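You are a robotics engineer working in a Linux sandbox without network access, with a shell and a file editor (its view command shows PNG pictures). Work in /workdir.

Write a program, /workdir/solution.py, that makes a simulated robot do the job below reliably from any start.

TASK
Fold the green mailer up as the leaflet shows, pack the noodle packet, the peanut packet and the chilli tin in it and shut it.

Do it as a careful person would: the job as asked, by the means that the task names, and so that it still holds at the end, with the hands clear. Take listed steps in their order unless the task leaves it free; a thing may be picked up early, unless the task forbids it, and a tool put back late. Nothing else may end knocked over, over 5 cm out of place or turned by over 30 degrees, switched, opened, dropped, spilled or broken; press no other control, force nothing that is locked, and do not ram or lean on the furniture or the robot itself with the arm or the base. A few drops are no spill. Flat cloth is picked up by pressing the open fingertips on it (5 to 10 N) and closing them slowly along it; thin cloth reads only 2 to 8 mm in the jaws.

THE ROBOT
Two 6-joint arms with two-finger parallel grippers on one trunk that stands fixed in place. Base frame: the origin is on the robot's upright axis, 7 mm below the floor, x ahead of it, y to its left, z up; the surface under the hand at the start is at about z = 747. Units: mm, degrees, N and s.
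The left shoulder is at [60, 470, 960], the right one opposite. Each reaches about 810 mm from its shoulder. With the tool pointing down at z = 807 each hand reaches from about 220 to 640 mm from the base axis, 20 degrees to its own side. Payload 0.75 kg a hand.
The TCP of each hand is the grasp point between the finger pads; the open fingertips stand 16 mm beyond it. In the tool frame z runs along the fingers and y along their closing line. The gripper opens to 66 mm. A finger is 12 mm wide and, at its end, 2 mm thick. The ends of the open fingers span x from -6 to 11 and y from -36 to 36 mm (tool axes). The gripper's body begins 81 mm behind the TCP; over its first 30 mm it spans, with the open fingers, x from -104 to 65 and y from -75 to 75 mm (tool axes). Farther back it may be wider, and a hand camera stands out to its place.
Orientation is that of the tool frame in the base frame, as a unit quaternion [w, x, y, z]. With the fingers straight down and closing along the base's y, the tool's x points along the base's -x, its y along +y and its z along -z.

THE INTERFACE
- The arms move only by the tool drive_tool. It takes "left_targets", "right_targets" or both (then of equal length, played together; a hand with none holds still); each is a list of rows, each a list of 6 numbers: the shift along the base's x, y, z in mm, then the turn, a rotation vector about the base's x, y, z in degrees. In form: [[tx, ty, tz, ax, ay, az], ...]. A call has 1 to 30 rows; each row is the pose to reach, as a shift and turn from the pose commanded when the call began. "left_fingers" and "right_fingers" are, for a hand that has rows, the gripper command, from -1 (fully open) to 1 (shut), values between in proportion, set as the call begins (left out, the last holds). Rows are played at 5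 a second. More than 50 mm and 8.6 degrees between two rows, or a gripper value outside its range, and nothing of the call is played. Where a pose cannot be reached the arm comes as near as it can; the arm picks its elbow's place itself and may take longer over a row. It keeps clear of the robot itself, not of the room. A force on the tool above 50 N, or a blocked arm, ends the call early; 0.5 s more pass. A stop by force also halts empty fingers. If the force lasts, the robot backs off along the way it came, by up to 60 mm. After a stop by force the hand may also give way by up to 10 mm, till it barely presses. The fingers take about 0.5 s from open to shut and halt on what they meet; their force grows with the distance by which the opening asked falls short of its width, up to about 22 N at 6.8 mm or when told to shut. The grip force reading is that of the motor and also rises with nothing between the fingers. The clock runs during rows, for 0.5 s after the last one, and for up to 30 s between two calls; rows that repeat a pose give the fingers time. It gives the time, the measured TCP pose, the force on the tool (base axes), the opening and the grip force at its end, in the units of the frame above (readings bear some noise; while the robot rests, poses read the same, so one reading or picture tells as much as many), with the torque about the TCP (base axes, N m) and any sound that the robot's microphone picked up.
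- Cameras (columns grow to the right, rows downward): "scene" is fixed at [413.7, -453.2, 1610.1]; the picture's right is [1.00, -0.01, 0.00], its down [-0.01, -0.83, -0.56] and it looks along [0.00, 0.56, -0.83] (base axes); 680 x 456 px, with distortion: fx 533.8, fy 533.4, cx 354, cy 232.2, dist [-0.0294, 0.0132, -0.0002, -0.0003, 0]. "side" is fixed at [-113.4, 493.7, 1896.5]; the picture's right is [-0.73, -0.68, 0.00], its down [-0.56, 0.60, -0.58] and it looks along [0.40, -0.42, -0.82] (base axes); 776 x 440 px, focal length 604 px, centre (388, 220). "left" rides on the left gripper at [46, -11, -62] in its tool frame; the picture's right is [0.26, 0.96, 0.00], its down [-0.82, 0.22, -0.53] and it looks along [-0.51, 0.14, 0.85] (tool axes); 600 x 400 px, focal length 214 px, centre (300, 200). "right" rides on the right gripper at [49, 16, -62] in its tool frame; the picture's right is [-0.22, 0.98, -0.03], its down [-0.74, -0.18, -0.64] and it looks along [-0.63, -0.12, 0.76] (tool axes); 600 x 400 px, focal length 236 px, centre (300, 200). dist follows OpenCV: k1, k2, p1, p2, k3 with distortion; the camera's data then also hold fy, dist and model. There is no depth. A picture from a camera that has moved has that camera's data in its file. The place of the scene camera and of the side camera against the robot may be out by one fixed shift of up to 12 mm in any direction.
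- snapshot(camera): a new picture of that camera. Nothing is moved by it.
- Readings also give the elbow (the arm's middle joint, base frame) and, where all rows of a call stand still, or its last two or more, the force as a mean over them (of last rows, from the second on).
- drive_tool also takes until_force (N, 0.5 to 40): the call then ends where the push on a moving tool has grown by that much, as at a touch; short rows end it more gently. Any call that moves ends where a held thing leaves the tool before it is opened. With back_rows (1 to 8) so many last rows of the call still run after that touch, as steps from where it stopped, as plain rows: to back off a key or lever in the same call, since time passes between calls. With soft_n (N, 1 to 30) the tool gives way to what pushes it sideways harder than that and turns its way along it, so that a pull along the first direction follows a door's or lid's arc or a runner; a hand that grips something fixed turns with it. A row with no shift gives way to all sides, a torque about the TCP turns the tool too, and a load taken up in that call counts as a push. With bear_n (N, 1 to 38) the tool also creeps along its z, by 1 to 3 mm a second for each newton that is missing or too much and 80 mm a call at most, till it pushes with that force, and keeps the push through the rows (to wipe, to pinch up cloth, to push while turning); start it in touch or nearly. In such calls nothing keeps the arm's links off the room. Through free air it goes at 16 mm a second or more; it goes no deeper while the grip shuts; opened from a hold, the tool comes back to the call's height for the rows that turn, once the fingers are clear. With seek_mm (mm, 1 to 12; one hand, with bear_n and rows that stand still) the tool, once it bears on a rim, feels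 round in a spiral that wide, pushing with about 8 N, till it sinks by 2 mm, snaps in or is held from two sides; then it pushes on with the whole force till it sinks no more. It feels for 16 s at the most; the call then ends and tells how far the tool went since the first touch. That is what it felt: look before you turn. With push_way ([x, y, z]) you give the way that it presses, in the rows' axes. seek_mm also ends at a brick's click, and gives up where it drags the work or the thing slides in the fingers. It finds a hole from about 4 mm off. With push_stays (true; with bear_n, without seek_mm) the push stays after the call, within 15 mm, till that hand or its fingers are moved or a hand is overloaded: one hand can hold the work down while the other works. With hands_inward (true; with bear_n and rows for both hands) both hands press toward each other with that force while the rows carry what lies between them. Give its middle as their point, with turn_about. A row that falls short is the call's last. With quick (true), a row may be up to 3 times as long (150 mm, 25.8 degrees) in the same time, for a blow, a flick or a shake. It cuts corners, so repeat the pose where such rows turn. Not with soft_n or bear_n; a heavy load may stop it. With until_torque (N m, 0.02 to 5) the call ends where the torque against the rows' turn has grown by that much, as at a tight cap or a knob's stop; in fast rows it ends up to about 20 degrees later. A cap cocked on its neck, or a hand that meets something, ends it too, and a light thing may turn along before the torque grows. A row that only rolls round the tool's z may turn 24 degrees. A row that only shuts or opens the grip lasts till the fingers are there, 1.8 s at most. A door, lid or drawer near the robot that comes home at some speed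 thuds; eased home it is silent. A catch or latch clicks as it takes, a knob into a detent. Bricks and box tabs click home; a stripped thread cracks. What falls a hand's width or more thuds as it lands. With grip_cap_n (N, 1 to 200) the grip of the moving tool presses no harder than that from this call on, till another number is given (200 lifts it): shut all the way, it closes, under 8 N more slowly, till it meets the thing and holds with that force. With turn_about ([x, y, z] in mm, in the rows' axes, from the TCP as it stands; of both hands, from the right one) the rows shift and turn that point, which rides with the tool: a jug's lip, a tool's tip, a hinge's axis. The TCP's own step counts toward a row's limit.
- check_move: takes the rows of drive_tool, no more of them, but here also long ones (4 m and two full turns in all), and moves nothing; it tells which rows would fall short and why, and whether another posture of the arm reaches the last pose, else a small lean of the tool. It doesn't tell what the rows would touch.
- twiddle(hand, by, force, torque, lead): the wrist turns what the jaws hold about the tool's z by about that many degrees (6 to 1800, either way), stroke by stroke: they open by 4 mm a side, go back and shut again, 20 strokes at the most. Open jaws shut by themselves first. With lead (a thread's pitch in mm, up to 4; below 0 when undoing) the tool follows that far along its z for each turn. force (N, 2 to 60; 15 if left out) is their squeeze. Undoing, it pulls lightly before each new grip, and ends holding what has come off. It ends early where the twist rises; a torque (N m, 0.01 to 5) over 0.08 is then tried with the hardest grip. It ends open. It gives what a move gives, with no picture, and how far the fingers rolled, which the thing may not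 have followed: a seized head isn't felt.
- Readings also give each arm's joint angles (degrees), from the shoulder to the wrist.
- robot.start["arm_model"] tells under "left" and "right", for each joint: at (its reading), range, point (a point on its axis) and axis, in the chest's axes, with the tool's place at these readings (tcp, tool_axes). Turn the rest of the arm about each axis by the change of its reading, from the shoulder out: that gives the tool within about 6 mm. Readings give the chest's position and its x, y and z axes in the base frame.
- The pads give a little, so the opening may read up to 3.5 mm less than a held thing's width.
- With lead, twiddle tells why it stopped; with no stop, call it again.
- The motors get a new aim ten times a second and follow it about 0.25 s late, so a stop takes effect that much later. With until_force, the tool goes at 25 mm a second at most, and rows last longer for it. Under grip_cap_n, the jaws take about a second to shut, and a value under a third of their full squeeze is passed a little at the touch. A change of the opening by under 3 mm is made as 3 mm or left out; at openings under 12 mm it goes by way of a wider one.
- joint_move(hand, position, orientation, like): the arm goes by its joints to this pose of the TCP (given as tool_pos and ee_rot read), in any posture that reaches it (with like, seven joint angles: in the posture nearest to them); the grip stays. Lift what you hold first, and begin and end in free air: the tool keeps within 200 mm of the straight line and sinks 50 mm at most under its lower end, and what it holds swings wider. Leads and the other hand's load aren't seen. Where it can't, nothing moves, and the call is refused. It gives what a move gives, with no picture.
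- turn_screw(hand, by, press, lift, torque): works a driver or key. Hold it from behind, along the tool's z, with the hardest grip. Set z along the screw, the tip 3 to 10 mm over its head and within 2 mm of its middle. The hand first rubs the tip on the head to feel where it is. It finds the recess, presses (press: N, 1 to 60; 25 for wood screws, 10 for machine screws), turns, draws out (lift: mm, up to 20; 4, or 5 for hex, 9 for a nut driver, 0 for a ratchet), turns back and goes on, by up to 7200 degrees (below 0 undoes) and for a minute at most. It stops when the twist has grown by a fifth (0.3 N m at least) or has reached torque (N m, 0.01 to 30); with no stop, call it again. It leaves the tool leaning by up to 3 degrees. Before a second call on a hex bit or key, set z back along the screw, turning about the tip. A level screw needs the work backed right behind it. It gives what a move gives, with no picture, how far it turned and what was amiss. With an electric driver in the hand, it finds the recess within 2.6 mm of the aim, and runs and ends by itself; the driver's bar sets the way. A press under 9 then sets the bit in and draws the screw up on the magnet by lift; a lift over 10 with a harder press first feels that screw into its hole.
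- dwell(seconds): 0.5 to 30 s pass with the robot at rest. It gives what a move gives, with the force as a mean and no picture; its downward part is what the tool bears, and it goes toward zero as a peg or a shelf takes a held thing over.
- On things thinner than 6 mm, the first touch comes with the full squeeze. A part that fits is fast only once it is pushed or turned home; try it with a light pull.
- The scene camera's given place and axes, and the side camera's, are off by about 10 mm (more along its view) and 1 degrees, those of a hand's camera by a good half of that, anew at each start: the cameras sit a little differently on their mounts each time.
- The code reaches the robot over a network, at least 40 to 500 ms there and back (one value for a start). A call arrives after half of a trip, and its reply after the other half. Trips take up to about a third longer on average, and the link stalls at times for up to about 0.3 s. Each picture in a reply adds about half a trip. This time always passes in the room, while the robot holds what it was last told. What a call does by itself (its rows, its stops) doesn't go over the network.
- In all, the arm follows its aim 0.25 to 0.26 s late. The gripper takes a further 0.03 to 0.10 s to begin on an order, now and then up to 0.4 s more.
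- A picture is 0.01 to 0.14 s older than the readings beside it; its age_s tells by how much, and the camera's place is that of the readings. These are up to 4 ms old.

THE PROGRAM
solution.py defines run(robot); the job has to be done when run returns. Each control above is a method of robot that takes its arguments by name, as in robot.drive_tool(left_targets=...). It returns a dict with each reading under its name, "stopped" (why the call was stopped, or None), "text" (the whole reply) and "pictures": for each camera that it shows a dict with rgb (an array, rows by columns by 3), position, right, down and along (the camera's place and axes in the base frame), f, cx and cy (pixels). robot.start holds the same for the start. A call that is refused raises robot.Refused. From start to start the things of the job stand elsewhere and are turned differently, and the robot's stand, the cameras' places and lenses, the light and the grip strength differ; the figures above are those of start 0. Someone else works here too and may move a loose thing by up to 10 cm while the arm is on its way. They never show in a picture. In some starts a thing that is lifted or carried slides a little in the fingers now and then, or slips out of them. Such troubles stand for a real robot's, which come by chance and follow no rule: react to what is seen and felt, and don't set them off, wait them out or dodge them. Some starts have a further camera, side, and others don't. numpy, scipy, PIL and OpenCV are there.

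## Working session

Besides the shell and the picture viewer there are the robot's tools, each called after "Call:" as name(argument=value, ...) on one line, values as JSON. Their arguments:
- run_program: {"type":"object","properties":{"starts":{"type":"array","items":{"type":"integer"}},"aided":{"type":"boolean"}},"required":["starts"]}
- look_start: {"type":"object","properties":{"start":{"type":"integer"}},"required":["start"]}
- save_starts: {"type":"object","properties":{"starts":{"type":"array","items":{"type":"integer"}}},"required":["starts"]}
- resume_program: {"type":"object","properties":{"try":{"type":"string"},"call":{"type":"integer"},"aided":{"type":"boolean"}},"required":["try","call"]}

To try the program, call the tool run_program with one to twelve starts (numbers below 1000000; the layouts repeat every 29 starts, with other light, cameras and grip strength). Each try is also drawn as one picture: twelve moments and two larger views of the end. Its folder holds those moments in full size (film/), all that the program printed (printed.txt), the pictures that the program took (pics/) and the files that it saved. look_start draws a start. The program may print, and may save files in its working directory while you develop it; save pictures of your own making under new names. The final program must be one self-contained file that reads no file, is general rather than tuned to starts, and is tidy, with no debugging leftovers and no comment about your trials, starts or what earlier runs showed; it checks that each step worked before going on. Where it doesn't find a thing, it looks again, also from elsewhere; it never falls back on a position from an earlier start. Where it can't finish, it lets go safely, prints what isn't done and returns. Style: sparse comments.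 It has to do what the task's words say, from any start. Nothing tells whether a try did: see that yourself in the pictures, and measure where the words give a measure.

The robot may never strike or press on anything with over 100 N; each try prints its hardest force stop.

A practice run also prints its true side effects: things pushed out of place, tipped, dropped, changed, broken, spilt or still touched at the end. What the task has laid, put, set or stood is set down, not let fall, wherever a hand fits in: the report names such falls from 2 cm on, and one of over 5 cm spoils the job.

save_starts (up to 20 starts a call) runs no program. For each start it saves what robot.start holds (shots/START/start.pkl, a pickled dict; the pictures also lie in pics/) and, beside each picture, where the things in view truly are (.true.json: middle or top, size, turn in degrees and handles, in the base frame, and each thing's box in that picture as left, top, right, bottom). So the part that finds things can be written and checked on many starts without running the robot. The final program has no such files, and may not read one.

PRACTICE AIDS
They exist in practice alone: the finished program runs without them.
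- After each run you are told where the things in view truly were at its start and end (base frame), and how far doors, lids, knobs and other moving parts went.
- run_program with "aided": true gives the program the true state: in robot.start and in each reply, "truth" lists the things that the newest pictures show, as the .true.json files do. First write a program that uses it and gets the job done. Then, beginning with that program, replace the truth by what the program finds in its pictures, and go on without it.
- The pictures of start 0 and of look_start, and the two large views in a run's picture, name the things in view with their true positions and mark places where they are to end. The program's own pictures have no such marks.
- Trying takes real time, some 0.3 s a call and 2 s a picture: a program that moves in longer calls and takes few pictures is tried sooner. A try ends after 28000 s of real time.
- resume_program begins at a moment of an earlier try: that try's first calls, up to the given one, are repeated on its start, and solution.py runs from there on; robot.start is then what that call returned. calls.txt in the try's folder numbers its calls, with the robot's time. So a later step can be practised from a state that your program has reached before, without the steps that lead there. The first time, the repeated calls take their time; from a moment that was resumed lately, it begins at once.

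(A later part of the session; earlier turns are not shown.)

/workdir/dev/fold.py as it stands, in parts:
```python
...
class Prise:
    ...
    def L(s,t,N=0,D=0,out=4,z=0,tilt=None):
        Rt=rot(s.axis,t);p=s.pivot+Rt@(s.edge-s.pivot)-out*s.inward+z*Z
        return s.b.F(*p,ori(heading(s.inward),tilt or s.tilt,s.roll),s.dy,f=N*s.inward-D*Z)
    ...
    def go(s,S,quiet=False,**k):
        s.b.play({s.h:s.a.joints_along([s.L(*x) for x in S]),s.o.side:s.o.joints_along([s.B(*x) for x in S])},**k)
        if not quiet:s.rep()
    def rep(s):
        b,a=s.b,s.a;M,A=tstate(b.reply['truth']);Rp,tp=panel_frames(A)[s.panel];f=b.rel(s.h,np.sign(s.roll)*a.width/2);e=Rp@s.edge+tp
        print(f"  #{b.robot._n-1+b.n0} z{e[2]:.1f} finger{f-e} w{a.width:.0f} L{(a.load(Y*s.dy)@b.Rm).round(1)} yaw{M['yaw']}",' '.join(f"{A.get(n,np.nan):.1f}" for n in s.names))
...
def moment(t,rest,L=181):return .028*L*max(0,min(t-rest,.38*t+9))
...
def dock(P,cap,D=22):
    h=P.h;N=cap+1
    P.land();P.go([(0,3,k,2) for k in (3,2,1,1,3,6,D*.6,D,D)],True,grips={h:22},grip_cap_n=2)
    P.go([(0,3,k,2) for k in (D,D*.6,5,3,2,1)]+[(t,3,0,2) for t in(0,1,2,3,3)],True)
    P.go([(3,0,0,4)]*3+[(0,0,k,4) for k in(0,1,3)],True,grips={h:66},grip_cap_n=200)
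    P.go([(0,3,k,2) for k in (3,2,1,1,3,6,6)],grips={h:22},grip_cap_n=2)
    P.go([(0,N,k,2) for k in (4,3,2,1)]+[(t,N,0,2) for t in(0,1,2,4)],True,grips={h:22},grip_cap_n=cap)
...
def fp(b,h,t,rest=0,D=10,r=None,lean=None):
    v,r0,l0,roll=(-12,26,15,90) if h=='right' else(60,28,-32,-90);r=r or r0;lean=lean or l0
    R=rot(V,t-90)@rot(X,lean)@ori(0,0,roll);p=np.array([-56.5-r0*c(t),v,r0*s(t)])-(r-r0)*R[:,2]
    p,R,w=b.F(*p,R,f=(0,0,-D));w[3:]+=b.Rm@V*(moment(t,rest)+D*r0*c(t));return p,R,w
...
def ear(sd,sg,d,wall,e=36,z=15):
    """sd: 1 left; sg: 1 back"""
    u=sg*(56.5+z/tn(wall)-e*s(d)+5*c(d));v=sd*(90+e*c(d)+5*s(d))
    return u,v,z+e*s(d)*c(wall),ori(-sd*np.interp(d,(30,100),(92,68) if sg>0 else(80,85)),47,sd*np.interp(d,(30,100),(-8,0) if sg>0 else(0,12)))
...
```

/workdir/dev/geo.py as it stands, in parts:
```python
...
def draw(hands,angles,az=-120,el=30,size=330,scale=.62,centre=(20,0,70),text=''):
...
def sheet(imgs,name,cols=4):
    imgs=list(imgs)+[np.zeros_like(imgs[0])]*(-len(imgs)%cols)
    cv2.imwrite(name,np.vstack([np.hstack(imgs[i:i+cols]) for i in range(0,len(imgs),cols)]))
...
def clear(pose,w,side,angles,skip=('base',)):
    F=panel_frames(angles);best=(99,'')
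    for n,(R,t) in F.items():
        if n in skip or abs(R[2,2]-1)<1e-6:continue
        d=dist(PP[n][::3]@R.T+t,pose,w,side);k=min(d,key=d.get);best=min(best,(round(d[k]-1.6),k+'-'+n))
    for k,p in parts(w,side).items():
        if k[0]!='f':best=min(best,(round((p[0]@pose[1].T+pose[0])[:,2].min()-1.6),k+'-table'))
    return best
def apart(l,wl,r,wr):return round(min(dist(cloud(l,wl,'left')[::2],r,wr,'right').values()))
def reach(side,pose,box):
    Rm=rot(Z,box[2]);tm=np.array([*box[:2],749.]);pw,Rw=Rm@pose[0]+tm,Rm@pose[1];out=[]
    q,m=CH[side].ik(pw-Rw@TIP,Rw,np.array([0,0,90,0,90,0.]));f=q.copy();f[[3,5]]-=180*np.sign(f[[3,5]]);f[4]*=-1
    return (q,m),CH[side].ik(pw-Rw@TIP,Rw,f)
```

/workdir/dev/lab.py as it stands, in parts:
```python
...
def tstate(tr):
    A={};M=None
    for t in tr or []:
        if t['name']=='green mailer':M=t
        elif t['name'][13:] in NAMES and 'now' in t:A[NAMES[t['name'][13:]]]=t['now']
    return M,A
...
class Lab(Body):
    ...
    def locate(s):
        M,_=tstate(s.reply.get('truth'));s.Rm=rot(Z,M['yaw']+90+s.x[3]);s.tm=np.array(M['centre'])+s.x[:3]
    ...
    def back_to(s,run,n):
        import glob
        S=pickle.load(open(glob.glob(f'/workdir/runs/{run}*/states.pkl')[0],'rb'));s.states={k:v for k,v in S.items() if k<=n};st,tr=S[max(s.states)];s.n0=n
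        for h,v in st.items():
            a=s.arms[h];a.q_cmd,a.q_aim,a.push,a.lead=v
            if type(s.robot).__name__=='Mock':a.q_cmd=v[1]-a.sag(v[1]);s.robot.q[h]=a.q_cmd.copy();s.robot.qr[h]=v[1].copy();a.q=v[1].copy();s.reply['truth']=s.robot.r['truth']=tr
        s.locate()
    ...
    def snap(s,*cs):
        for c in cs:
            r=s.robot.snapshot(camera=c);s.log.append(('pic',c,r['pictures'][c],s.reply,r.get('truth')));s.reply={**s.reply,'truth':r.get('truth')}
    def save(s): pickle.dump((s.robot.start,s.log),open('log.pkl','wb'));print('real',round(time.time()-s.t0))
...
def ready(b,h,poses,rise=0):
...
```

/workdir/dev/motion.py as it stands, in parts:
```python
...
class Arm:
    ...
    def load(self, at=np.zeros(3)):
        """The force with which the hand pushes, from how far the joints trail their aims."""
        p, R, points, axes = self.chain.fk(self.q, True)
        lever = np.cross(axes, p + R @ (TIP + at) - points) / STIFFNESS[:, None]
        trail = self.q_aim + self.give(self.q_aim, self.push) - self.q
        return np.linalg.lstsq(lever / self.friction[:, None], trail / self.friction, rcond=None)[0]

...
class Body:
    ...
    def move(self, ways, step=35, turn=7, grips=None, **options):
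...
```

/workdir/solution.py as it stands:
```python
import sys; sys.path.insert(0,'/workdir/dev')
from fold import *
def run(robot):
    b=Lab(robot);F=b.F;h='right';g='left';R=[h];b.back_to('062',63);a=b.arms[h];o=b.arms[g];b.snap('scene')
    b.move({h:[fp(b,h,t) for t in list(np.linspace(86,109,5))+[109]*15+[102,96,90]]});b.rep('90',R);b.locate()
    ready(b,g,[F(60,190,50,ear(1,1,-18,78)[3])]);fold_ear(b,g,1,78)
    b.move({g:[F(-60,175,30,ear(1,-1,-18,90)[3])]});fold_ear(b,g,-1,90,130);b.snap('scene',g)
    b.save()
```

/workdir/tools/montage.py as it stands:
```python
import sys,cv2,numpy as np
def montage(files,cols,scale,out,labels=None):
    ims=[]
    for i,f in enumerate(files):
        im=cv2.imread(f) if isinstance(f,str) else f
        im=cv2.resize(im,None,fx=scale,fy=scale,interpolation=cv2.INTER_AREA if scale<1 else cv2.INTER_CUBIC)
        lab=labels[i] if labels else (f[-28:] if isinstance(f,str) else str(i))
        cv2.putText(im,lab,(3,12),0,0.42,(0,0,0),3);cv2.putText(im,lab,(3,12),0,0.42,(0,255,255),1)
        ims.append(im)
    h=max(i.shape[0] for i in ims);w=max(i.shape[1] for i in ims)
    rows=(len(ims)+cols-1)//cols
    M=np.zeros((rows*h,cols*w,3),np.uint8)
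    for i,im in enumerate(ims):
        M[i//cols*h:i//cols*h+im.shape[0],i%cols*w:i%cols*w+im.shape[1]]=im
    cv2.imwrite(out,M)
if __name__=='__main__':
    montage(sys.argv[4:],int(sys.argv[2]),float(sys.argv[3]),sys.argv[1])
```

```bash
cd /workdir && cat dev/geo.py dev/vis.py dev/kin.py tools/mock.py
```

```text
"""offline clearance checks and drawing"""
import cv2, numpy as np
from scipy.spatial import ConvexHull
from motion import *
from vis import PANELS, panel_frames
def box(x,y,z): return [(a,b,c) for a in x for b in y for c in z]
_c={}
def parts(w,side='right'):
    key=(round(w),side)
    if key in _c:return _c[key]
    P={}
    for s,n in((1,'f+'),(-1,'f-')):
        h=w/2
        P[n]=box((-2,9),(s*h,s*(h+2.5)),(15.5,))+box((-19,26),(s*h,s*(h+20)),(-35,))+box((-25,32),(s*h,s*(h+20)),(-50,-75))
    P['rail']=box((-25,38),(-75,75),(-75,-100))
    P['block']=box((-112,-60),(-21,21),(-92,-145))+box((-30,),(-21,21),(-110,-145))
    cy=16 if side=='right' else -11
    P['cam']=box((34,65),(cy-18,cy+18),(-52,-88))
    P['motor']=box((-32,32),(-32,32),(-100,-225))
    out={}
    for n,v in P.items():
        v=np.array(v,float)-TIP;H=ConvexHull(v)
        pts=[v]
        for a,b,c in H.simplices:
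            for i,j in((a,b),(b,c),(a,c)):
                k=int(np.linalg.norm(v[i]-v[j])/8)+2;pts.append(np.linspace(v[i],v[j],k))
        out[n]=(v,H.simplices,np.unique(H.equations.round(5),axis=0),np.unique(np.vstack(pts).round(1),axis=0))
    _c[key]=out;return out
def dist(pts,pose,w,side):
    L=(pts-pose[0])@pose[1]
    return {n:(L@e[:,:3].T+e[:,3]).max(1).min() for n,(v,_,e,_) in parts(w,side).items()}
def cloud(pose,w,side): return np.vstack([p[3] for p in parts(w,side).values()])@pose[1].T+pose[0]
def _pp():
    o={}
    for n,(_,_,_,poly) in PANELS.items():
        poly=np.array(poly,np.float32);lo,hi=poly.min(0),poly.max(0)
        g=[(a,b) for a in np.arange(lo[0],hi[0],4) for b in np.arange(lo[1],hi[1],4) if cv2.pointPolygonTest(poly,(float(a),float(b)),False)>0]
        for a,b in zip(poly,np.roll(poly,-1,0)):g+=list(np.linspace(a,b,int(np.linalg.norm(a-b)/2)+2))
        o[n]=np.c_[np.array(g),np.zeros(len(g))]
    return o
PP=_pp()
def check(hands,angles,lim=8):
    """hands {side:(pose,w)} in the mailer frame"""
    out=[];F=panel_frames(angles)
    for s,(pose,w) in hands.items():
        for n,(R,t) in F.items():
            for k,d in dist(PP[n]@R.T+t,pose,w,s).items():
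                if d-1.6<lim:out.append(f'{s[0]}.{k}-{n}:{d-1.6:.0f}')
        for k,p in parts(w,s).items():
            z=(p[0]@pose[1].T+pose[0])[:,2].min()+1.6
            if z<lim:out.append(f'{s[0]}.{k}-table:{z:.0f}')
    if len(hands)==2:
        d=dist(cloud(*hands['left'],'left'),*hands['right'],'right');k=min(d,key=d.get)
        if d[k]<30:out.append(f'HANDS r.{k}:{d[k]:.0f}')
    return ' '.join(out)
def draw(hands,angles,az=-120,el=30,size=330,scale=.62,centre=(20,0,70),text=''):
    d=-np.array([np.cos(np.radians(el))*np.cos(np.radians(az)),np.cos(np.radians(el))*np.sin(np.radians(az)),np.sin(np.radians(el))])
    r=unit(np.cross(d,Z));C=np.array([r,np.cross(d,r),d])
    img=np.full((size,size,3),235,np.uint8);zb=np.full((size,size),1e9);yy,xx=np.mgrid[:size,:size]
    def poly(v,col):
        q=(v-centre)@C.T*scale+[size/2,size/2,0];n=np.cross(q-q.mean(0),np.roll(q,-1,0)-q.mean(0)).sum(0)
        if abs(n[2])<1e-6:return
        m=np.zeros((size,size),np.uint8);cv2.fillPoly(m,[np.round(q[:,:2]).astype(np.int32)],1)
        z=np.clip(q[0,2]-(n[0]*(xx-q[0,0])+n[1]*(yy-q[0,1]))/n[2],q[:,2].min(),q[:,2].max());k=(m>0)&(z<zb);zb[k]=z[k]
        img[k]=np.array(col)*(.45+.55*abs(unit(n)@unit([.3,.6,.7])))
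    for i,(n,(R,t)) in enumerate(panel_frames(angles).items()):
        p=np.array(PANELS[n][3]);poly(np.c_[p,np.zeros(len(p))]@R.T+t,(70+i%3*25,170+i%2*30,70))
    for s,(pose,w) in hands.items():
        for n,(v,tri,_,_) in parts(w,s).items():
            for t in tri:poly(v[t]@pose[1].T+pose[0],(220,120,90) if s=='left' else (90,110,230))
    cv2.putText(img,text,(3,14),0,.45,(0,0,0));return img
def sheet(imgs,name,cols=4):
    imgs=list(imgs)+[np.zeros_like(imgs[0])]*(-len(imgs)%cols)
    cv2.imwrite(name,np.vstack([np.hstack(imgs[i:i+cols]) for i in range(0,len(imgs),cols)]))
import pickle
_st=pickle.load(open('/workdir/shots/0/start.pkl','rb'));CH={s:Chain(_st,s) for s in SIDES}
def joints(side,poses,boxpose,w=0,show=True):
    Rm=rot(Z,boxpose[2]);tm=np.array([*boxpose[:2],749.]);q=np.array([0,0,90,0,90,0.]);out=[]
    for p,R in poses:
        pw,Rw=Rm@p+tm,Rm@R;q,m=CH[side].ik(pw-Rw@TIP,Rw,q);C=cloud((pw,Rw),w,side)
        out.append((q,m,np.maximum(C[:,0]-183,C[:,2]-839).min()))
        if show:print('   ',q.round().astype(int),'room %.0f platform %.0f'%out[-1][1:])
    return out
def clear(pose,w,side,angles,skip=('base',)):
    F=panel_frames(angles);best=(99,'')
    for n,(R,t) in F.items():
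        if n in skip or abs(R[2,2]-1)<1e-6:continue
        d=dist(PP[n][::3]@R.T+t,pose,w,side);k=min(d,key=d.get);best=min(best,(round(d[k]-1.6),k+'-'+n))
    for k,p in parts(w,side).items():
        if k[0]!='f':best=min(best,(round((p[0]@pose[1].T+pose[0])[:,2].min()-1.6),k+'-table'))
    return best
def apart(l,wl,r,wr):return round(min(dist(cloud(l,wl,'left')[::2],r,wr,'right').values()))
def reach(side,pose,box):
    Rm=rot(Z,box[2]);tm=np.array([*box[:2],749.]);pw,Rw=Rm@pose[0]+tm,Rm@pose[1];out=[]
    q,m=CH[side].ik(pw-Rw@TIP,Rw,np.array([0,0,90,0,90,0.]));f=q.copy();f[[3,5]]-=180*np.sign(f[[3,5]]);f[4]*=-1
    return (q,m),CH[side].ik(pw-Rw@TIP,Rw,f)
import cv2
import numpy as np
from kin import *

CARD = 3.2
HALF_U, HALF_V, WALL = 56.5, 93.3, 63.0


def _mirror(half):
    return half + [(u, -v) for u, v in half[::-1]]


def _panels():
    """name: (parent, point on the crease, way in which the panel lies from it, outline on the flat blank)"""
    out = {
        "base": (None, (0, 0), (1, 0), _mirror([(-56.5, 93.3), (56.5, 93.3)])),
        "front": ("base", (-56.5, 0), (-1, 0), _mirror([(-56.5, 90.5), (-119.4, 90.5), (-119.4, 11), (-111.6, 8), (-108.6, 2)])),
        "back": ("base", (56.5, 0), (1, 0), _mirror([(56.5, 90.5), (119.5, 90.5)])),
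        "lid": ("back", (119.5, 0), (1, 0), _mirror([(119.5, 83), (229.7, 83)])),
        "tuck": ("lid", (228.7, 0), (1, 0), _mirror([(228.7, 77.4), (266, 77.4), (276.5, 74.2), (283, 67.7), (286.3, 58)])),
    }
    ear = [(59.5, 90), (58, 138), (61, 142.1), (101.3, 142.4), (115.9, 117), (117.4, 90)]
    wing = [(122, 82), (124, 93), (132.2, 106.8), (146.6, 121.3), (168.3, 136.1), (203.8, 136.1), (223, 82)]
    for s, n in ((1, "L"), (-1, "R")):
        def side(points, k=1):
            return [(k * u, s * v) for u, v in points]
        out["outer" + n] = ("base", (0, s * 93.3), (0, s), side([(-58, 93.3), (-58, 157), (58, 157), (58, 93.3)]))
        out["top" + n] = ("outer" + n, (0, s * 156.3), (0, s), side([(-53.6, 156.3), (-53.6, 163.2), (53.6, 163.2), (53.6, 156.3)]))
        out["inner" + n] = ("top" + n, (0, s * 163.2), (0, s), side([(-53.6, 163.2), (-50.7, 224.6), (50.7, 224.6), (53.6, 163.2)]))
        out["fear" + n] = ("front", (0, s * 90), (0, s), side(ear, -1))
        out["bear" + n] = ("back", (0, s * 90), (0, s), side(ear))
        out["wing" + n] = ("lid", (0, s * 82), (0, s), side(wing))
    return out


PANELS = _panels()


def panel_frames(angles):
    frames = {}
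    for name, (parent, pivot, way, _) in PANELS.items():
        if parent is None:
            frames[name] = (np.eye(3), np.zeros(3))
            continue
        R0, t0 = frames[parent]
        R = rot((way[1], -way[0], 0), angles.get(name, 0.0))
        p = np.array([*pivot, 0.0])
        frames[name] = (R0 @ R, t0 + R0 @ (p - R @ p))
    return frames


def _edge_samples(gap=5.0):
    rows = []
    for i, (_, _, _, poly) in enumerate(PANELS.values()):
        poly = np.array(poly, float)
        nxt = np.roll(poly, -1, 0)
        turn = np.sign(np.sum(poly[:, 0] * nxt[:, 1] - poly[:, 1] * nxt[:, 0]))
        for e, (a, b) in enumerate(zip(poly, nxt)):
            n = int(np.linalg.norm(b - a) / gap)
            t = unit(b - a)
            for k in range(n):
                rows.append([i, *(a + (b - a) * (k + 0.5) / n), 0, *t, 0, turn * t[1], -turn * t[0], 0, e])
    rows = np.array(rows)
    return rows[:, 0].astype(int), rows[:, 1:4], rows[:, 4:7], rows[:, 7:10], rows[:, 10].astype(int)


S_PANEL, S_POINT, S_ALONG, S_OUT, S_EDGE = _edge_samples()


class Picture:
    def __init__(self, data):
        self.rgb = np.asarray(data["rgb"], np.uint8)
        self.p = np.array(data["position"], float)
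        self.R = Rot.from_matrix(np.array([data["right"], data["down"], data["along"]], float).T).as_matrix()
        self.f = np.array([data["f"], data.get("fy", data["f"])], float)
        self.c = np.array([data["cx"], data["cy"]], float) - 0.5
        self.dist = np.array(data["dist"], float) if data.get("dist") is not None else None
        self.h, self.w = self.rgb.shape[:2]
        self.smooth = cv2.GaussianBlur(self.rgb.astype(np.float32), (0, 0), 0.7)
        lg = np.log(self.smooth + 6)
        chroma = np.dstack([lg[..., 1] - lg[..., 0], lg[..., 1] - lg[..., 2]])
        bright = self.smooth.min(2)
        grey = (bright > 0.6 * np.percentile(bright, 95)) & (self.smooth.max(2) < 250) & (np.abs(chroma).max(2) < 0.33)
        self.cast = np.median(chroma[grey], 0) if grey.sum() > 500 else np.zeros(2)
        self.chroma = (chroma - self.cast).astype(np.float32)
        self.green = np.minimum(self.chroma[..., 0], self.chroma[..., 1] * 1.3)

    def pixels(self, local):
        xy = local[..., :2] / np.maximum(local[..., 2:], 5.0)
        if self.dist is not None:
            k1, k2, p1, p2, k3 = self.dist
            x, y = xy[..., 0], xy[..., 1]
            r2 = np.minimum(x * x + y * y, 2.0)
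            k = 1 + r2 * (k1 + r2 * (k2 + r2 * k3))
            xy = np.stack([x * k + 2 * p1 * x * y + p2 * (r2 + 2 * x * x), y * k + p1 * (r2 + 2 * y * y) + 2 * p2 * x * y], -1)
        return xy * self.f + self.c


def sample(image, px):
    px = px.astype(np.float32)
    return cv2.remap(image, px[..., 0], px[..., 1], cv2.INTER_LINEAR, borderMode=cv2.BORDER_REPLICATE)


def silhouette(pic, R, t, angles):
    """R, t take the mailer's frame to the camera's."""
    frames = list(panel_frames(angles).values())
    Rs = np.array([R @ f[0] for f in frames])
    ts = np.array([R @ f[1] + t for f in frames])
    mask = np.zeros((pic.h, pic.w), np.uint8)
    for Rp, tp, (_, _, _, poly) in zip(Rs, ts, PANELS.values()):
        px = pic.pixels(np.c_[poly, np.zeros(len(poly))] @ Rp.T + tp)
        cv2.fillPoly(mask, [np.round(np.clip(px, -8000, 8000) * 8).astype(np.int32)], 1, shift=3)
    Rk = Rs[S_PANEL]
    P = np.einsum("nij,nj->ni", Rk, S_POINT) + ts[S_PANEL]
    px = pic.pixels(P)
    along = pic.pixels(P + np.einsum("nij,nj->ni", Rk, S_ALONG)) - px
    n = np.c_[along[:, 1], -along[:, 0]] / (np.linalg.norm(along, axis=1, keepdims=True) + 1e-9)
    n *= np.sign(np.sum(n * (pic.pixels(P + np.einsum("nij,nj->ni", Rk, S_OUT)) - px), 1, keepdims=True))
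    face = np.sign(np.sum(n * (pic.pixels(P + Rk[:, :, 2]) - px), 1)) * CARD / 2
    px = pic.pixels(P + Rk[:, :, 2] * face[:, None])
    ok = (P[:, 2] > 25) & (px > 3).all(1) & (px < [pic.w - 4, pic.h - 4]).all(1)
    scale = pic.f[0] / np.maximum(P[:, 2:], 25)
    for d in (np.full_like(scale, 2.0), np.maximum(4.5, 5 * scale)):
        ok &= sample(mask, (px + n * d)[None])[0] == 0
    idx = np.flatnonzero(ok)
    return idx, face[idx], px[idx], n[idx], mask


def find_edges(pic, px, n, reach):
    """The distance along each normal to the nearest place where green ends (nan if none)."""
    s = np.arange(-reach - 4, reach + 4.1, 0.5)
    line = px[:, None] + n[:, None] * s[None, :, None]
    green = sample(pic.green, line)
    colour = sample(pic.smooth, line)
    step = np.zeros(green.shape)
    step[:, 1:-1] = (colour[:, 2:] - colour[:, :-2]) @ np.array([0.4, 0.3, 0.3])
    inside, outside = np.roll(green, 6, 1), np.roll(green, -6, 1)
    red_in, red_out = np.roll(colour[..., 0], 6, 1), np.roll(colour[..., 0], -6, 1)
    good = (inside > 0.15) & (outside < 0.5 * inside) & (red_out > 1.25 * red_in)
    good &= (step >= np.roll(step, 1, 1)) & (step > np.roll(step, -1, 1)) & (step > 0.12 * (red_out - red_in))
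    good[:, :8] = good[:, -8:] = False
    k = np.argmin(np.where(good, np.abs(s), 1e9), 1).clip(1, len(s) - 2)
    i = np.arange(len(px))
    a, b, c = step[i, k - 1], step[i, k], step[i, k + 1]
    return np.where(good[i, k], s[k] + 0.25 * (a - c) / np.minimum(a - 2 * b + c, -1e-6), np.nan)
import numpy as np
from scipy.spatial.transform import Rotation as Rot

JOINTS = [0, 1, 3, 4, 5, 6]


def unit(v):
    v = np.asarray(v, float)
    return v / np.linalg.norm(v)


def rot(axis, deg):
    x, y, z = axis
    c, s = np.cos(np.radians(deg)), np.sin(np.radians(deg))
    k = 1 - c
    return np.array([[c + x * x * k, x * y * k - z * s, x * z * k + y * s],
                     [x * y * k + z * s, c + y * y * k, y * z * k - x * s],
                     [x * z * k - y * s, y * z * k + x * s, c + z * z * k]])


def expm(deg):
    n = np.linalg.norm(deg)
    return np.eye(3) if n < 1e-12 else rot(np.asarray(deg) / n, n)


def logm(R):
    return Rot.from_matrix(R).as_rotvec(degrees=True)


def from_quat(q):
    return Rot.from_quat([q[1], q[2], q[3], q[0]]).as_matrix()


def to_quat(R):
    x, y, z, w = Rot.from_matrix(R).as_quat()
    return [float(w), float(x), float(y), float(z)]


class Chain:
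    def __init__(self, start, side):
        m = start["arm_model"][side]
        origin = np.array(start["chest position"])
        self.at = np.array(m["at"])[JOINTS]
        self.range = np.array(m["range"])[JOINTS]
        self.points = np.array(m["point"])[JOINTS] + origin
        self.axes = np.array([unit(m["axis"][j]) for j in JOINTS])
        self.tcp = np.array(m["tcp"]) + origin
        self.R = Rot.from_matrix(np.array(m["tool_axes"]).T).as_matrix()
        tcp, self.R0, points, axes = self.fk(np.array([0, 0, 90.0, 0, 0, 0]), True)
        self.shoulder = points[1]
        self.upper, self.fore = points[2] - points[1], points[4] - points[2]
        self.hand = self.R0.T @ (tcp - points[4])
        self.signs = np.sign(axes[range(6), [2, 1, 1, 0, 1, 0]])

    def fk(self, q, full=False):
        R, t = np.eye(3), np.zeros(3)
        points, axes = [], []
        for p, a, d in zip(self.points, self.axes, q - self.at):
            points.append(R @ p + t)
            axes.append(R @ a)
            R = R @ rot(a, d)
            t = points[-1] - R @ p
        if full:
            return R @ self.tcp + t, R @ self.R, np.array(points), np.array(axes)
        return R @ self.tcp + t, R @ self.R

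    def ik(self, p, R, near):
        """The joint angles nearest to `near`, and by how many degrees they stay inside their ranges."""
        w = p - R @ self.hand - self.shoulder
        a, b, c = np.linalg.norm(self.upper), np.linalg.norm(self.fore), np.linalg.norm(w)
        yaw = np.degrees(np.arctan2(w[1], w[0]))
        rise = np.arcsin(w[2] / c)
        upper = rise + np.arccos(min(1, (a * a + c * c - b * b) / (2 * a * c)))
        fore = rise - np.arccos(min(1, (b * b + c * c - a * a) / (2 * b * c)))
        lift = np.degrees(np.arctan2(self.upper[2], self.upper[0]) - upper)
        pitch = np.degrees(np.arctan2(self.fore[2], self.fore[0]) - fore)
        M = (rot((0, 0, 1), yaw) @ rot((0, 1, 0), pitch)).T @ R @ self.R0.T
        best = None
        for s in (1, -1):
            wrist = np.degrees([np.arctan2(s * M[1, 0], -s * M[2, 0]), s * np.arccos(np.clip(M[0, 0], -1, 1)),
                                np.arctan2(s * M[0, 1], s * M[0, 2])])
            q = np.r_[yaw, lift, 90 + pitch - lift, wrist] * self.signs
            if best is None or np.abs(q - near).sum() < np.abs(best - near).sum():
                best = q
        return best, min((best - self.range[:, 0]).min(), (self.range[:, 1] - best).min(), a + b - c)
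import sys;sys.path.insert(0,'/workdir/dev')
from kin import *
import pickle,runpy,copy,io,contextlib
x=np.load('/workdir/runs/004_start0/cal.npy');CAL={'left':x[4:10],'right':x[16:22]};TABLE=747.4+x[2]
class Mock:
    class Refused(Exception):pass
    def __init__(s,st):
        s.start=st;s.r=dict(st);s.ch={h:Chain(st,h) for h in('left','right')};s.q={h:s.ch[h].at.copy() for h in s.ch};s._n=0
        import motion;motion.STIFFNESS*=1e3;s.arms={h:motion.Arm(st,h) for h in s.ch};s.qr={h:s.q[h].copy() for h in s.ch}
        for h in s.ch:s.q[h]=s.q[h]-s.arms[h].sag(s.q[h])
    def to(s,h,p,R,near=None):
        q,m=s.ch[h].ik(p,R,s.q[h] if near is None else near)
        if m<0:print('LIMIT',s._n,h,q.round(),file=sys.stderr)
        if near is None and np.abs(q-s.q[h]).max()>25:print('FAST',s._n,h,s.q[h].round(),q.round(),file=sys.stderr)
        s.q[h]=q;a=s.arms[h];c=q+a.sag(q);q0=s.qr[h];q1=np.clip(s.qr[h],c-a.friction,c+a.friction)
        for k in(np.linspace(0,1,10)[1:] if near is not None else[1]):s.qr[h]=q0+(q1-q0)*k;s.look(h)
    def look(s,h):
        import geo
        P={g:s.arms[g].tip_at(s.qr[g]+CAL[g]) for g in s.ch};w={g:s.r[g+'_width'] for g in s.ch}
        V=np.vstack([p[0] for k,p in geo.parts(w[h],h).items() if k[0]!='f'])@P[h][1].T+P[h][0];C=geo.cloud(P[h],w[h],h)
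        for k,d in(('table',V[:,2].min()-TABLE),('platform',np.maximum(C[:,0]-183,C[:,2]-839).min()),('hands',geo.apart(P['left'],w['left'],P['right'],w['right'])-10)):
            if d<s.worst.get((s._n,h,k),0):s.worst[s._n,h,k]=round(d)
    worst={}
    def out(s):
        s._n+=1
        for h in s.ch:
            p,R=s.ch[h].fk(s.qr[h]);s.r[h+'_tool_pos']=p.tolist();s.r[h+'_ee_rot']=to_quat(R);s.r[h+'_joint angles']=np.insert(s.qr[h],2,0).tolist()
        return dict(s.r)
    def joint_move(s,hand,position,orientation,like=None):
        s.to(hand,np.array(position),from_quat(orientation),np.array(like)[JOINTS]);return s.out()
    def drive_tool(s,**k):
        rows={}
        for h in s.ch:
            if h+'_targets' in k:
                p,R=s.ch[h].fk(s.q[h]);assert len(k[h+'_targets'])<=30
                rows[h]=[(h,p+r[:3],expm(r[3:])@R) for r in k[h+'_targets']]
                if h+'_fingers' in k:s.r[h+'_width']=33*(1-k[h+'_fingers'])
        for both in zip(*rows.values()):
            for r in both:s.to(*r)
        return s.out()
    def snapshot(s,camera):return s.out()
    def dwell(s,seconds):return s.out()
if __name__=='__main__':
    import os;os.chdir('/tmp')
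    st,_=pickle.load(open('/workdir/runs/004_start0/log.pkl','rb'))
    m=Mock(st)
    with contextlib.redirect_stdout(io.StringIO()): runpy.run_path('/workdir/solution.py')['run'](m)
    print('ok',m._n,*(f'#{n}{h[0]}.{k}:{d}' for (n,h,k),d in m.worst.items()))
```

```bash
cd /workdir && ls runs/063_start0 runs/063_start0/pics runs/063_start0/film; cat runs/063_start0/printed.txt; ls view | head -50
```

```text
runs/063_start0:
calls.txt
film
film.png
log.pkl
pics
printed.txt
solution.py
states.pkl

runs/063_start0/film:
00_105s.png
01_111s.png
02_111s.png
03_115s.png
04_115s.png
05_121s.png
06_121s.png
07_129s.png
08_140s.png
09_142s.png
10_142s.png
11_142s.png

runs/063_start0/pics:
087_scene.json
087_scene.png
088_scene.json
088_scene.png
101_scene.json
101_scene.png
102_left.json
102_left.png
90       #65 r[-55.8 -10.9  27.9] e[0.8 1.1 1.9] F[ 3  4 10] L[  0   2 -14] w2 M[387 -98 749] -104/0 back=78 front=89 lid=1
ear      #68 l[28. 78. 23.] e[2.1 1.7 1.5] F[-9  6  4] L[-2  1  1] w0 M[386 -98 749] -105/0 back=73 bearL=117 front=89 lid=1
rest     #69 M[386 -98 749] -105/0 back=73 bearL=64 front=89
ear      #72 l[-21.8  74.1  16.6] e[4.  3.4 1.6] F[-8  6  4] L[-2  0 -1] w0 M[ 387 -100  749] -105/0 back=73 bearL=64 fearL=120 front=88
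rest     #73 M[ 387 -100  749] -105/0 back=73 bearL=64 fearL=67 front=88
real 69
a.png
b.png
c.png
cal.pkl
```

View /workdir/runs/063_start0/pics/101_scene.png

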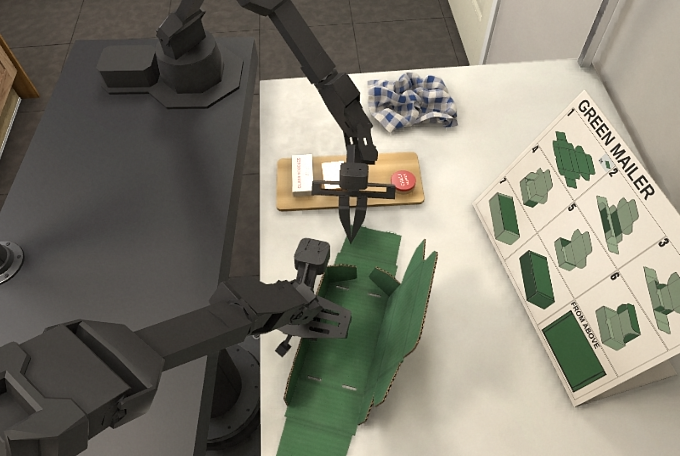

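View /workdir/start0/pics/000_scene.png

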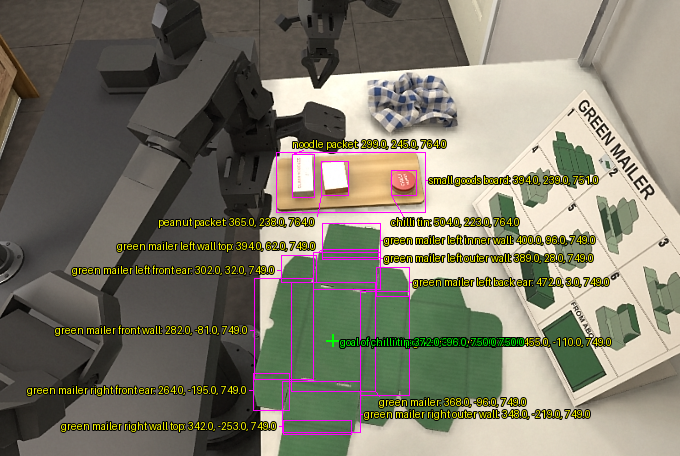

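```bash
cd /workdir && cat >> dev/fold.py <<'EOF'
def strip_pt(th,ph,r,off=2.5):
    a=th+ph;return 93.3+63*c(th)+6.9*c(th+ph/2)+r*c(a)+off*s(a),63*s(th)+6.9*s(th+ph/2)+r*s(a)-off*c(a)
def side(sd,th,ph,r,tilt,w,lean=15,roll=-90,u=0,az=0):
    v,z=strip_pt(th,ph,r);R=rot(Z,sd*az)@rot(V,-lean)@ori(-90*sd,tilt,roll)
    return u,sd*v,z,R,-np.sign(roll)*w/2
ROLL=[(5,20,35,60,0),(30,35,35,58,0),(60,50,35,55,0),(65,55,35,52,66),(88,70,35,50,66),(90,95,35,40,58),(90,120,36,25,46),(90,150,38,8,30),(90,180,40,0,10)]
EOF
cat > /tmp/t.py <<'EOF'
import sys;sys.path.insert(0,'/workdir/dev')
from fold import *
import geo
class B: Rm=np.eye(3);tm=np.zeros(3);P=Lab.P;F=Lab.F
b=B();r=fp(b,'right',90)[:2];imgs=[]
for roll,lean in((-90,0),(-90,20),(90,0),(90,20)):
  print(roll,lean)
  for k,S in enumerate(ROLL):
    p=b.F(*side(1,*S,lean,roll))[:2];A=dict(back=80,front=90,bearL=90,fearL=90,outerL=S[0],topL=S[1]/2,innerL=S[1]/2)
    (q,m),_=geo.reach('left',p,(387,-100,-15))
    if k%2==0:print('  ',S,geo.clear(p,S[4],'left',A,skip=('base','innerL','outerL','topL')),geo.apart(p,S[4],r,0),q.round(),round(m))
    if lean==20 and k in(2,4,6,8):imgs.append(geo.draw({'left':(p,S[4]),'right':(r,0)},A,az=150))
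geo.sheet(imgs,'/workdir/view/a.png')
EOF
python3 /tmp/t.py
```

```text
-90 0
   (5, 20, 35, 60, 0) (-1, 'rail-table') 133 [ 25.  51.  88.  76.  61. 137.] 19
   (60, 50, 35, 55, 0) (21, 'cam-wingL') 51 [ 36.  42.  83.  69.  55. 158.] 17
   (88, 70, 35, 50, 66) (8, 'f--bearL') 25 [ 41.  48.  77.  64.  50. 164.] 11
   (90, 120, 36, 25, 46) (3, 'f--fearL') 7 [  48.   51.   61.   25.   56. -159.] 16
   (90, 180, 40, 0, 10) (2, 'f--bearL') -3 [  54.   65.   33.   -0.   82. -141.] 5
-90 20
   (5, 20, 35, 60, 0) (-10, 'rail-table') 132 [ 26.  48.  98.  91.  55. 107.] 22
   (60, 50, 35, 55, 0) (38, 'cam-wingL') 51 [ 38.  38.  95.  85.  43. 127.] 32
   (88, 70, 35, 50, 66) (8, 'f--bearL') 26 [ 43.  44.  88.  81.  36. 133.] 26
   (90, 120, 36, 25, 46) (5, 'f--bearL') -5 [  52.   43.   81.   19.   27. -162.] 13
   (90, 180, 40, 0, 10) (2, 'f--bearL') -11 [  59.   51.   65.  -18.   51. -126.] 19
90 0
   (5, 20, 35, 60, 0) (-1, 'rail-table') 133 [ 25.  52.  86.  75.  62. -41.] 18
   (60, 50, 35, 55, 0) (40, 'f+-bearL') 51 [ 35.  44.  81.  68.  56. -21.] 26
   (88, 70, 35, 50, 66) (8, 'f+-bearL') 24 [ 40.  49.  74.  63.  51. -14.] 21
   (90, 120, 36, 25, 46) (-14, 'block-wingL') 1 [48. 53. 58. 25. 57. 21.] 17
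   (90, 180, 40, 0, 10) (-21, 'block-wingL') 7 [54. 69. 26.  0. 85. 39.] 1
90 20
   (5, 20, 35, 60, 0) (-12, 'rail-table') 133 [ 26.  48.  96.  90.  55. -72.] 22
   (60, 50, 35, 55, 0) (38, 'f--fearL') 51 [ 37.  38.  93.  83.  44. -51.] 32
   (88, 70, 35, 50, 66) (8, 'f+-bearL') 26 [ 42.  44.  86.  79.  36. -45.] 26
   (90, 120, 36, 25, 46) (5, 'f+-bearL') 2 [52. 43. 79. 19. 28. 18.] 27
   (90, 180, 40, 0, 10) (2, 'f+-bearL') -9 [ 59.  51.  63. -17.  52.  53.] 19
```

View /workdir/view/a.png

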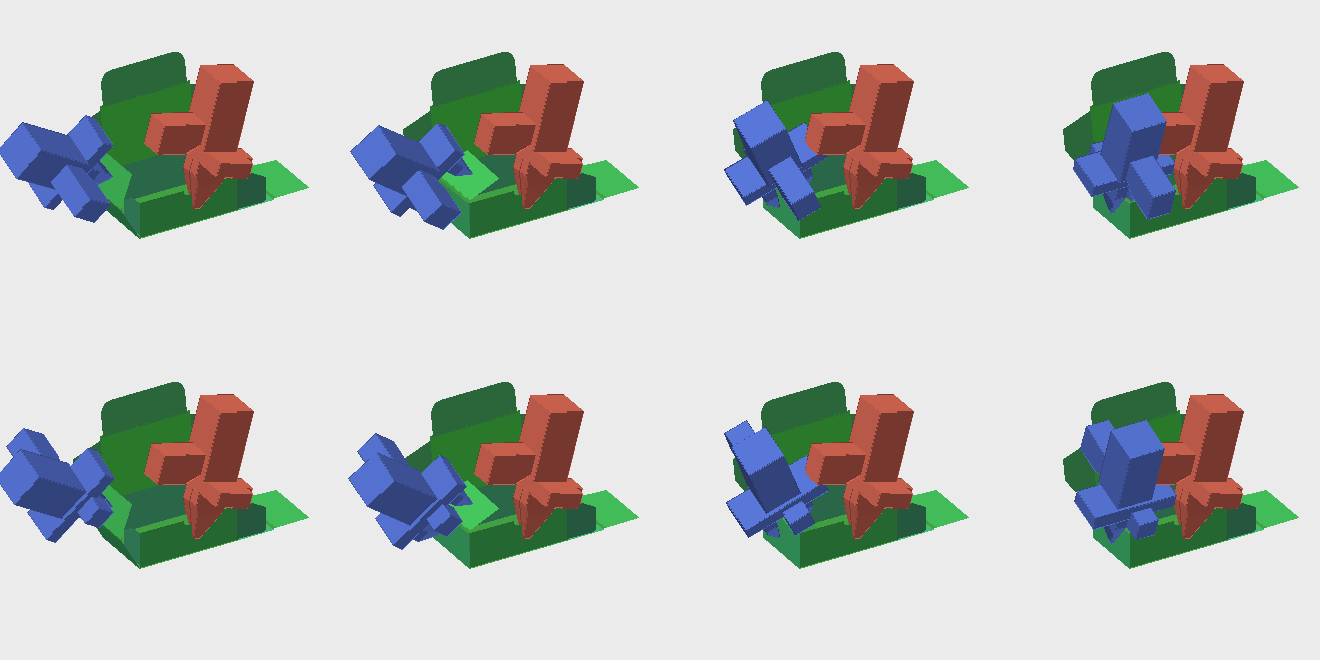

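```bash
cd /workdir && cat >> dev/fold.py <<'EOF'
def fp(b,h,t,rest=0,D=10,v=None,lean=None,r0=26):
    v0,l0,roll=(-12,15,90) if h=='right' else(60,-32,-90);lean=lean or l0;v=v or v0
    R=rot(V,t-90)@rot(X,lean)@ori(0,0,roll);p=np.array([-56.5-r0*c(t),v,r0*s(t)])
    p,R,w=b.F(*p,R,f=(0,0,-D));w[3:]+=b.Rm@V*(moment(t,rest)+D*r0*c(t));return p,R,w
EOF
cat > solution.py <<'EOF'
import sys; sys.path.insert(0,'/workdir/dev')
from fold import *
def run(robot):
    b=Lab(robot);F=b.F;h='right';g='left';R=[h];b.back_to('063',73);a=b.arms[h];o=b.arms[g];b.snap('scene');b.locate()
    b.move({h:[fp(b,h,80,59,D=1)]*2});b.move({h:[fp(b,h,80,80,D=.1)]*2+[fp(b,h,80,80,D=.1,v=-45)]*2},grips={h:14})
    b.move({h:[fp(b,h,78,59,D=D,v=-45) for D in(.1,.1,3,6,10)]},grips={h:0});b.rep('repinch',R);b.locate()
    P=Prise(b,g,'innerL',(0,224.6),7,90,['outerL','topL','innerL','fearL','bearL','back'],'outerL')
    b.move({g:[F(-20,190,50,ear(1,-1,45,90)[3])]});ready(b,g,[P.L(0,z=40),P.L(0),P.L(30)]);b.snap(g,'scene');dock(P,3)
    P.go([(t,4,0,2,0,7+max(0,t-6)*.6) for t in(5,6,8,10,12)]);P.go([(t,4,0,2,0,7+max(0,t-6)*.6) for t in(14,16,18,20,22,24)]);b.snap('scene',g)
    b.save()
EOF
./mk
```

```text
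ok 20
```

Call:
resume_program(try="063_start0", call=73, aided=true)

```text
start 0: the program ran to its end; ended at 170 s after 20 calls; force stops 0; side effects: kit box front is still touched; kit box left inner is still touched; picture: runs/064_start0/film.png
truly, at the start (base frame, mm): green mailer middle [368.0, -96.0, 749.0], turned -99.0 degrees; noodle packet middle [299.0, 245.0, 764.0], turned 94.0 degrees; green mailer inside top [372.0, -96.0, 750.0], turned -99.0 degrees; peanut packet middle [365.0, 238.0, 764.0], turned 97.0 degrees; chilli tin middle [504.0, 223.0, 764.0], turned 102.0 degrees; small goods board middle [394.0, 239.0, 751.0], turned -87.0 degrees; green mailer front wall middle [282.0, -81.0, 749.0], turned to 0.0 degrees (shut 90.0, open 0.0); green mailer left front ear middle [302.0, 32.0, 749.0], turned to -0.0 degrees (shut 90.0, open 0.0); green mailer left inner wall middle [400.0, 96.0, 749.0], turned to 0.0 degrees (shut 90.0, open 0.0); green mailer left outer wall middle [389.0, 28.0, 749.0], turned to -0.0 degrees (shut 90.0, open 0.0); green mailer left wall top middle [394.0, 62.0, 749.0], turned to 0.0 degrees (shut 90.0, open 0.0); green mailer right front ear middle [264.0, -195.0, 749.0], turned to -0.0 degrees (shut 90.0, open 0.0); green mailer right outer wall middle [348.0, -219.0, 749.0], turned to -0.0 degrees (shut 90.0, open 0.0); green mailer back wall middle [455.0, -110.0, 749.0], turned to -0.0 degrees (shut 90.0, open 0.0); green mailer left back ear middle [472.0, 3.0, 749.0], turned to 0.0 degrees (shut 90.0, open 0.0); green mailer right wall top middle [342.0, -253.0, 749.0], turned to 0.0 degrees (shut 90.0, open 0.0)
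truly, at the end (base frame, mm): green mailer middle [381.0, -114.0, 749.0], turned -106.0 degrees; noodle packet middle [299.0, 245.0, 764.0], turned 94.0 degrees; green mailer inside top [385.0, -115.0, 751.0], turned -106.0 degrees; peanut packet middle [365.0, 238.0, 764.0], turned 97.0 degrees; chilli tin middle [504.0, 223.0, 764.0], turned 102.0 degrees; green mailer front wall middle [318.0, -97.0, 779.0], turned to 72.0 degrees (shut 90.0, open 0.0); green mailer left inner wall middle [430.0, 61.0, 792.0], turned to 11.3 degrees (shut 90.0, open 0.0); green mailer left wall top middle [423.0, 36.0, 770.0], turned to 12.3 degrees (shut 90.0, open 0.0); green mailer right front ear middle [287.0, -207.0, 778.0], turned to 0.0 degrees (shut 90.0, open 0.0); green mailer left outer wall middle [414.0, 5.0, 759.0], turned to 17.6 degrees (shut 90.0, open 0.0); green mailer left back ear middle [451.0, -29.0, 785.0], turned to 64.3 degrees (shut 90.0, open 0.0); green mailer right outer wall middle [348.0, -235.0, 749.0], turned to 0.0 degrees (shut 90.0, open 0.0); green mailer left front ear middle [366.0, -6.0, 785.0], turned to 66.6 degrees (shut 90.0, open 0.0); green mailer left lid wing middle [499.0, -38.0, 861.0], turned to 0.0 degrees (shut 90.0, open 0.0); green mailer back wall middle [445.0, -132.0, 779.0], turned to 71.8 degrees (shut 90.0, open 0.0); green mailer right wall top middle [338.0, -268.0, 749.0], turned to 0.0 degrees (shut 90.0, open 0.0)
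truly, parts that move: green mailer front wall turns from 90 (shut) to 0 (open) degrees: 0 at the start, 0 to 88.9 on the way, 72 at the end; green mailer left front ear turns from 90 (shut) to 0 (open) degrees: -0 at the start, -0.6 to 120.4 on the way, 66.6 at the end; green mailer left inner wall turns from 90 (shut) to 0 (open) degrees: 0 at the start, 0 to 11.3 on the way, 11.3 at the end; green mailer left outer wall turns from 90 (shut) to 0 (open) degrees: -0 at the start, -0 to 17.6 on the way, 17.6 at the end; green mailer left wall top turns from 90 (shut) to 0 (open) degrees: 0 at the start, 0 to 12.3 on the way, 12.3 at the end; green mailer right front ear turns from 90 (shut) to 0 (open) degrees: -0 at the start, -0 to -0 on the way, 0 at the end; green mailer right outer wall turns from 90 (shut) to 0 (open) degrees: -0 at the start, -0 to -0 on the way, 0 at the end; green mailer back wall turns from 90 (shut) to 0 (open) degrees: -0 at the start, -0 to 78.1 on the way, 71.8 at the end
repinch  #77 r[-62.5 -42.3  29.2] e[-0.6  2.7  3.8] F[ 0 -3 24] L[  0  -2 -12] w2 M[390 -99 749] -106/0 back=72 bearL=64 fearL=67 front=75
  #88 z1.8 finger[ 5.6 -0.9 -2.1] w48 L[ 1.1 -2.8 -6.1] yaw-105.0 0.0 0.8 0.8 66.6 64.3 71.8
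  #90 z34.1 finger[ 4.2 -0.1 -2.7] w23 L[-1.8 -2.8  1. ] yaw-106.0 7.7 7.8 7.3 66.6 64.3 71.8
  #91 z62.5 finger[ 2.4 -0.7 -2.3] w23 L[-0.3 -2.4  1. ] yaw-106.0 17.4 12.3 11.3 66.6 64.3 71.8
real 71
```

```bash
cd /workdir && ls runs/064_start0/pics; python3 - <<'EOF'
import pickle,sys
sys.path.insert(0,'dev')
from lab import *
S=pickle.load(open('runs/064_start0/states.pkl','rb'))
for k in sorted(S):
    if k>72:
        M,A=tstate(S[k][1]);print(k,M['centre'],M['yaw'],M['tilt'],A.get('front'),S[k][0]['right'][2].round(1))
EOF
python3 tools/montage.py view/a.png 2 1 runs/064_start0/pics/*_scene.png runs/064_start0/pics/*_left.png
```

```text
103_scene.json
103_scene.png
112_left.json
112_left.png
113_scene.json
113_scene.png
123_scene.json
123_scene.png
124_left.json
124_left.png
73 [387.0, -100.0, 749.0] -105.0 0 88.3 [  0.    0.  -10.   54.9 211.9   0. ]
75 [388.0, -97.0, 749.0] -105.0 0 79.2 [  0.    0.   -1.   29.7 106.9   0. ]
76 [401.0, -102.0, 749.0] -104.0 0 58.8 [ 0.   0.  -0.1  0.1  0.4  0. ]
77 [390.0, -99.0, 749.0] -106.0 0 75.3 [  0.    0.  -10.   40.3 144.9   0. ]
78 [390.0, -99.0, 749.0] -106.0 0 75.1 [  0.    0.  -10.   40.3 144.9   0. ]
79 [390.0, -98.0, 749.0] -106.0 0 74.9 [  0.    0.  -10.   40.3 144.9   0. ]
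80 [390.0, -98.0, 749.0] -106.0 0 74.8 [  0.    0.  -10.   40.3 144.9   0. ]
81 [390.0, -98.0, 749.0] -106.0 0 74.5 [  0.    0.  -10.   40.3 144.9   0. ]
84 [390.0, -98.0, 749.0] -106.0 0 74.4 [  0.    0.  -10.   40.3 144.9   0. ]
85 [386.0, -104.0, 749.0] -106.0 0 71.2 [  0.4   1.4 -10.    0.    0.   95.6]
86 [386.0, -105.0, 749.0] -107.0 0 71.5 [  0.4   1.4 -10.    0.    0.   95.6]
87 [384.0, -102.0, 749.0] -105.0 0 76.3 [  0.   0. -10.   0.   0.   0.]
88 [384.0, -106.0, 749.0] -105.0 0 71.9 [  0.4   1.4 -10.    0.    0.   95.6]
89 [383.0, -111.0, 749.0] -106.0 0 71.8 [  0.6   1.9 -10.    0.    0.  127.5]
90 [381.0, -115.0, 749.0] -106.0 0 72.0 [  0.6   1.9 -10.    0.    0.  127.5]
91 [381.0, -114.0, 749.0] -106.0 0 72.0 [  0.6   1.9 -10.    0.    0.  127.5]
```

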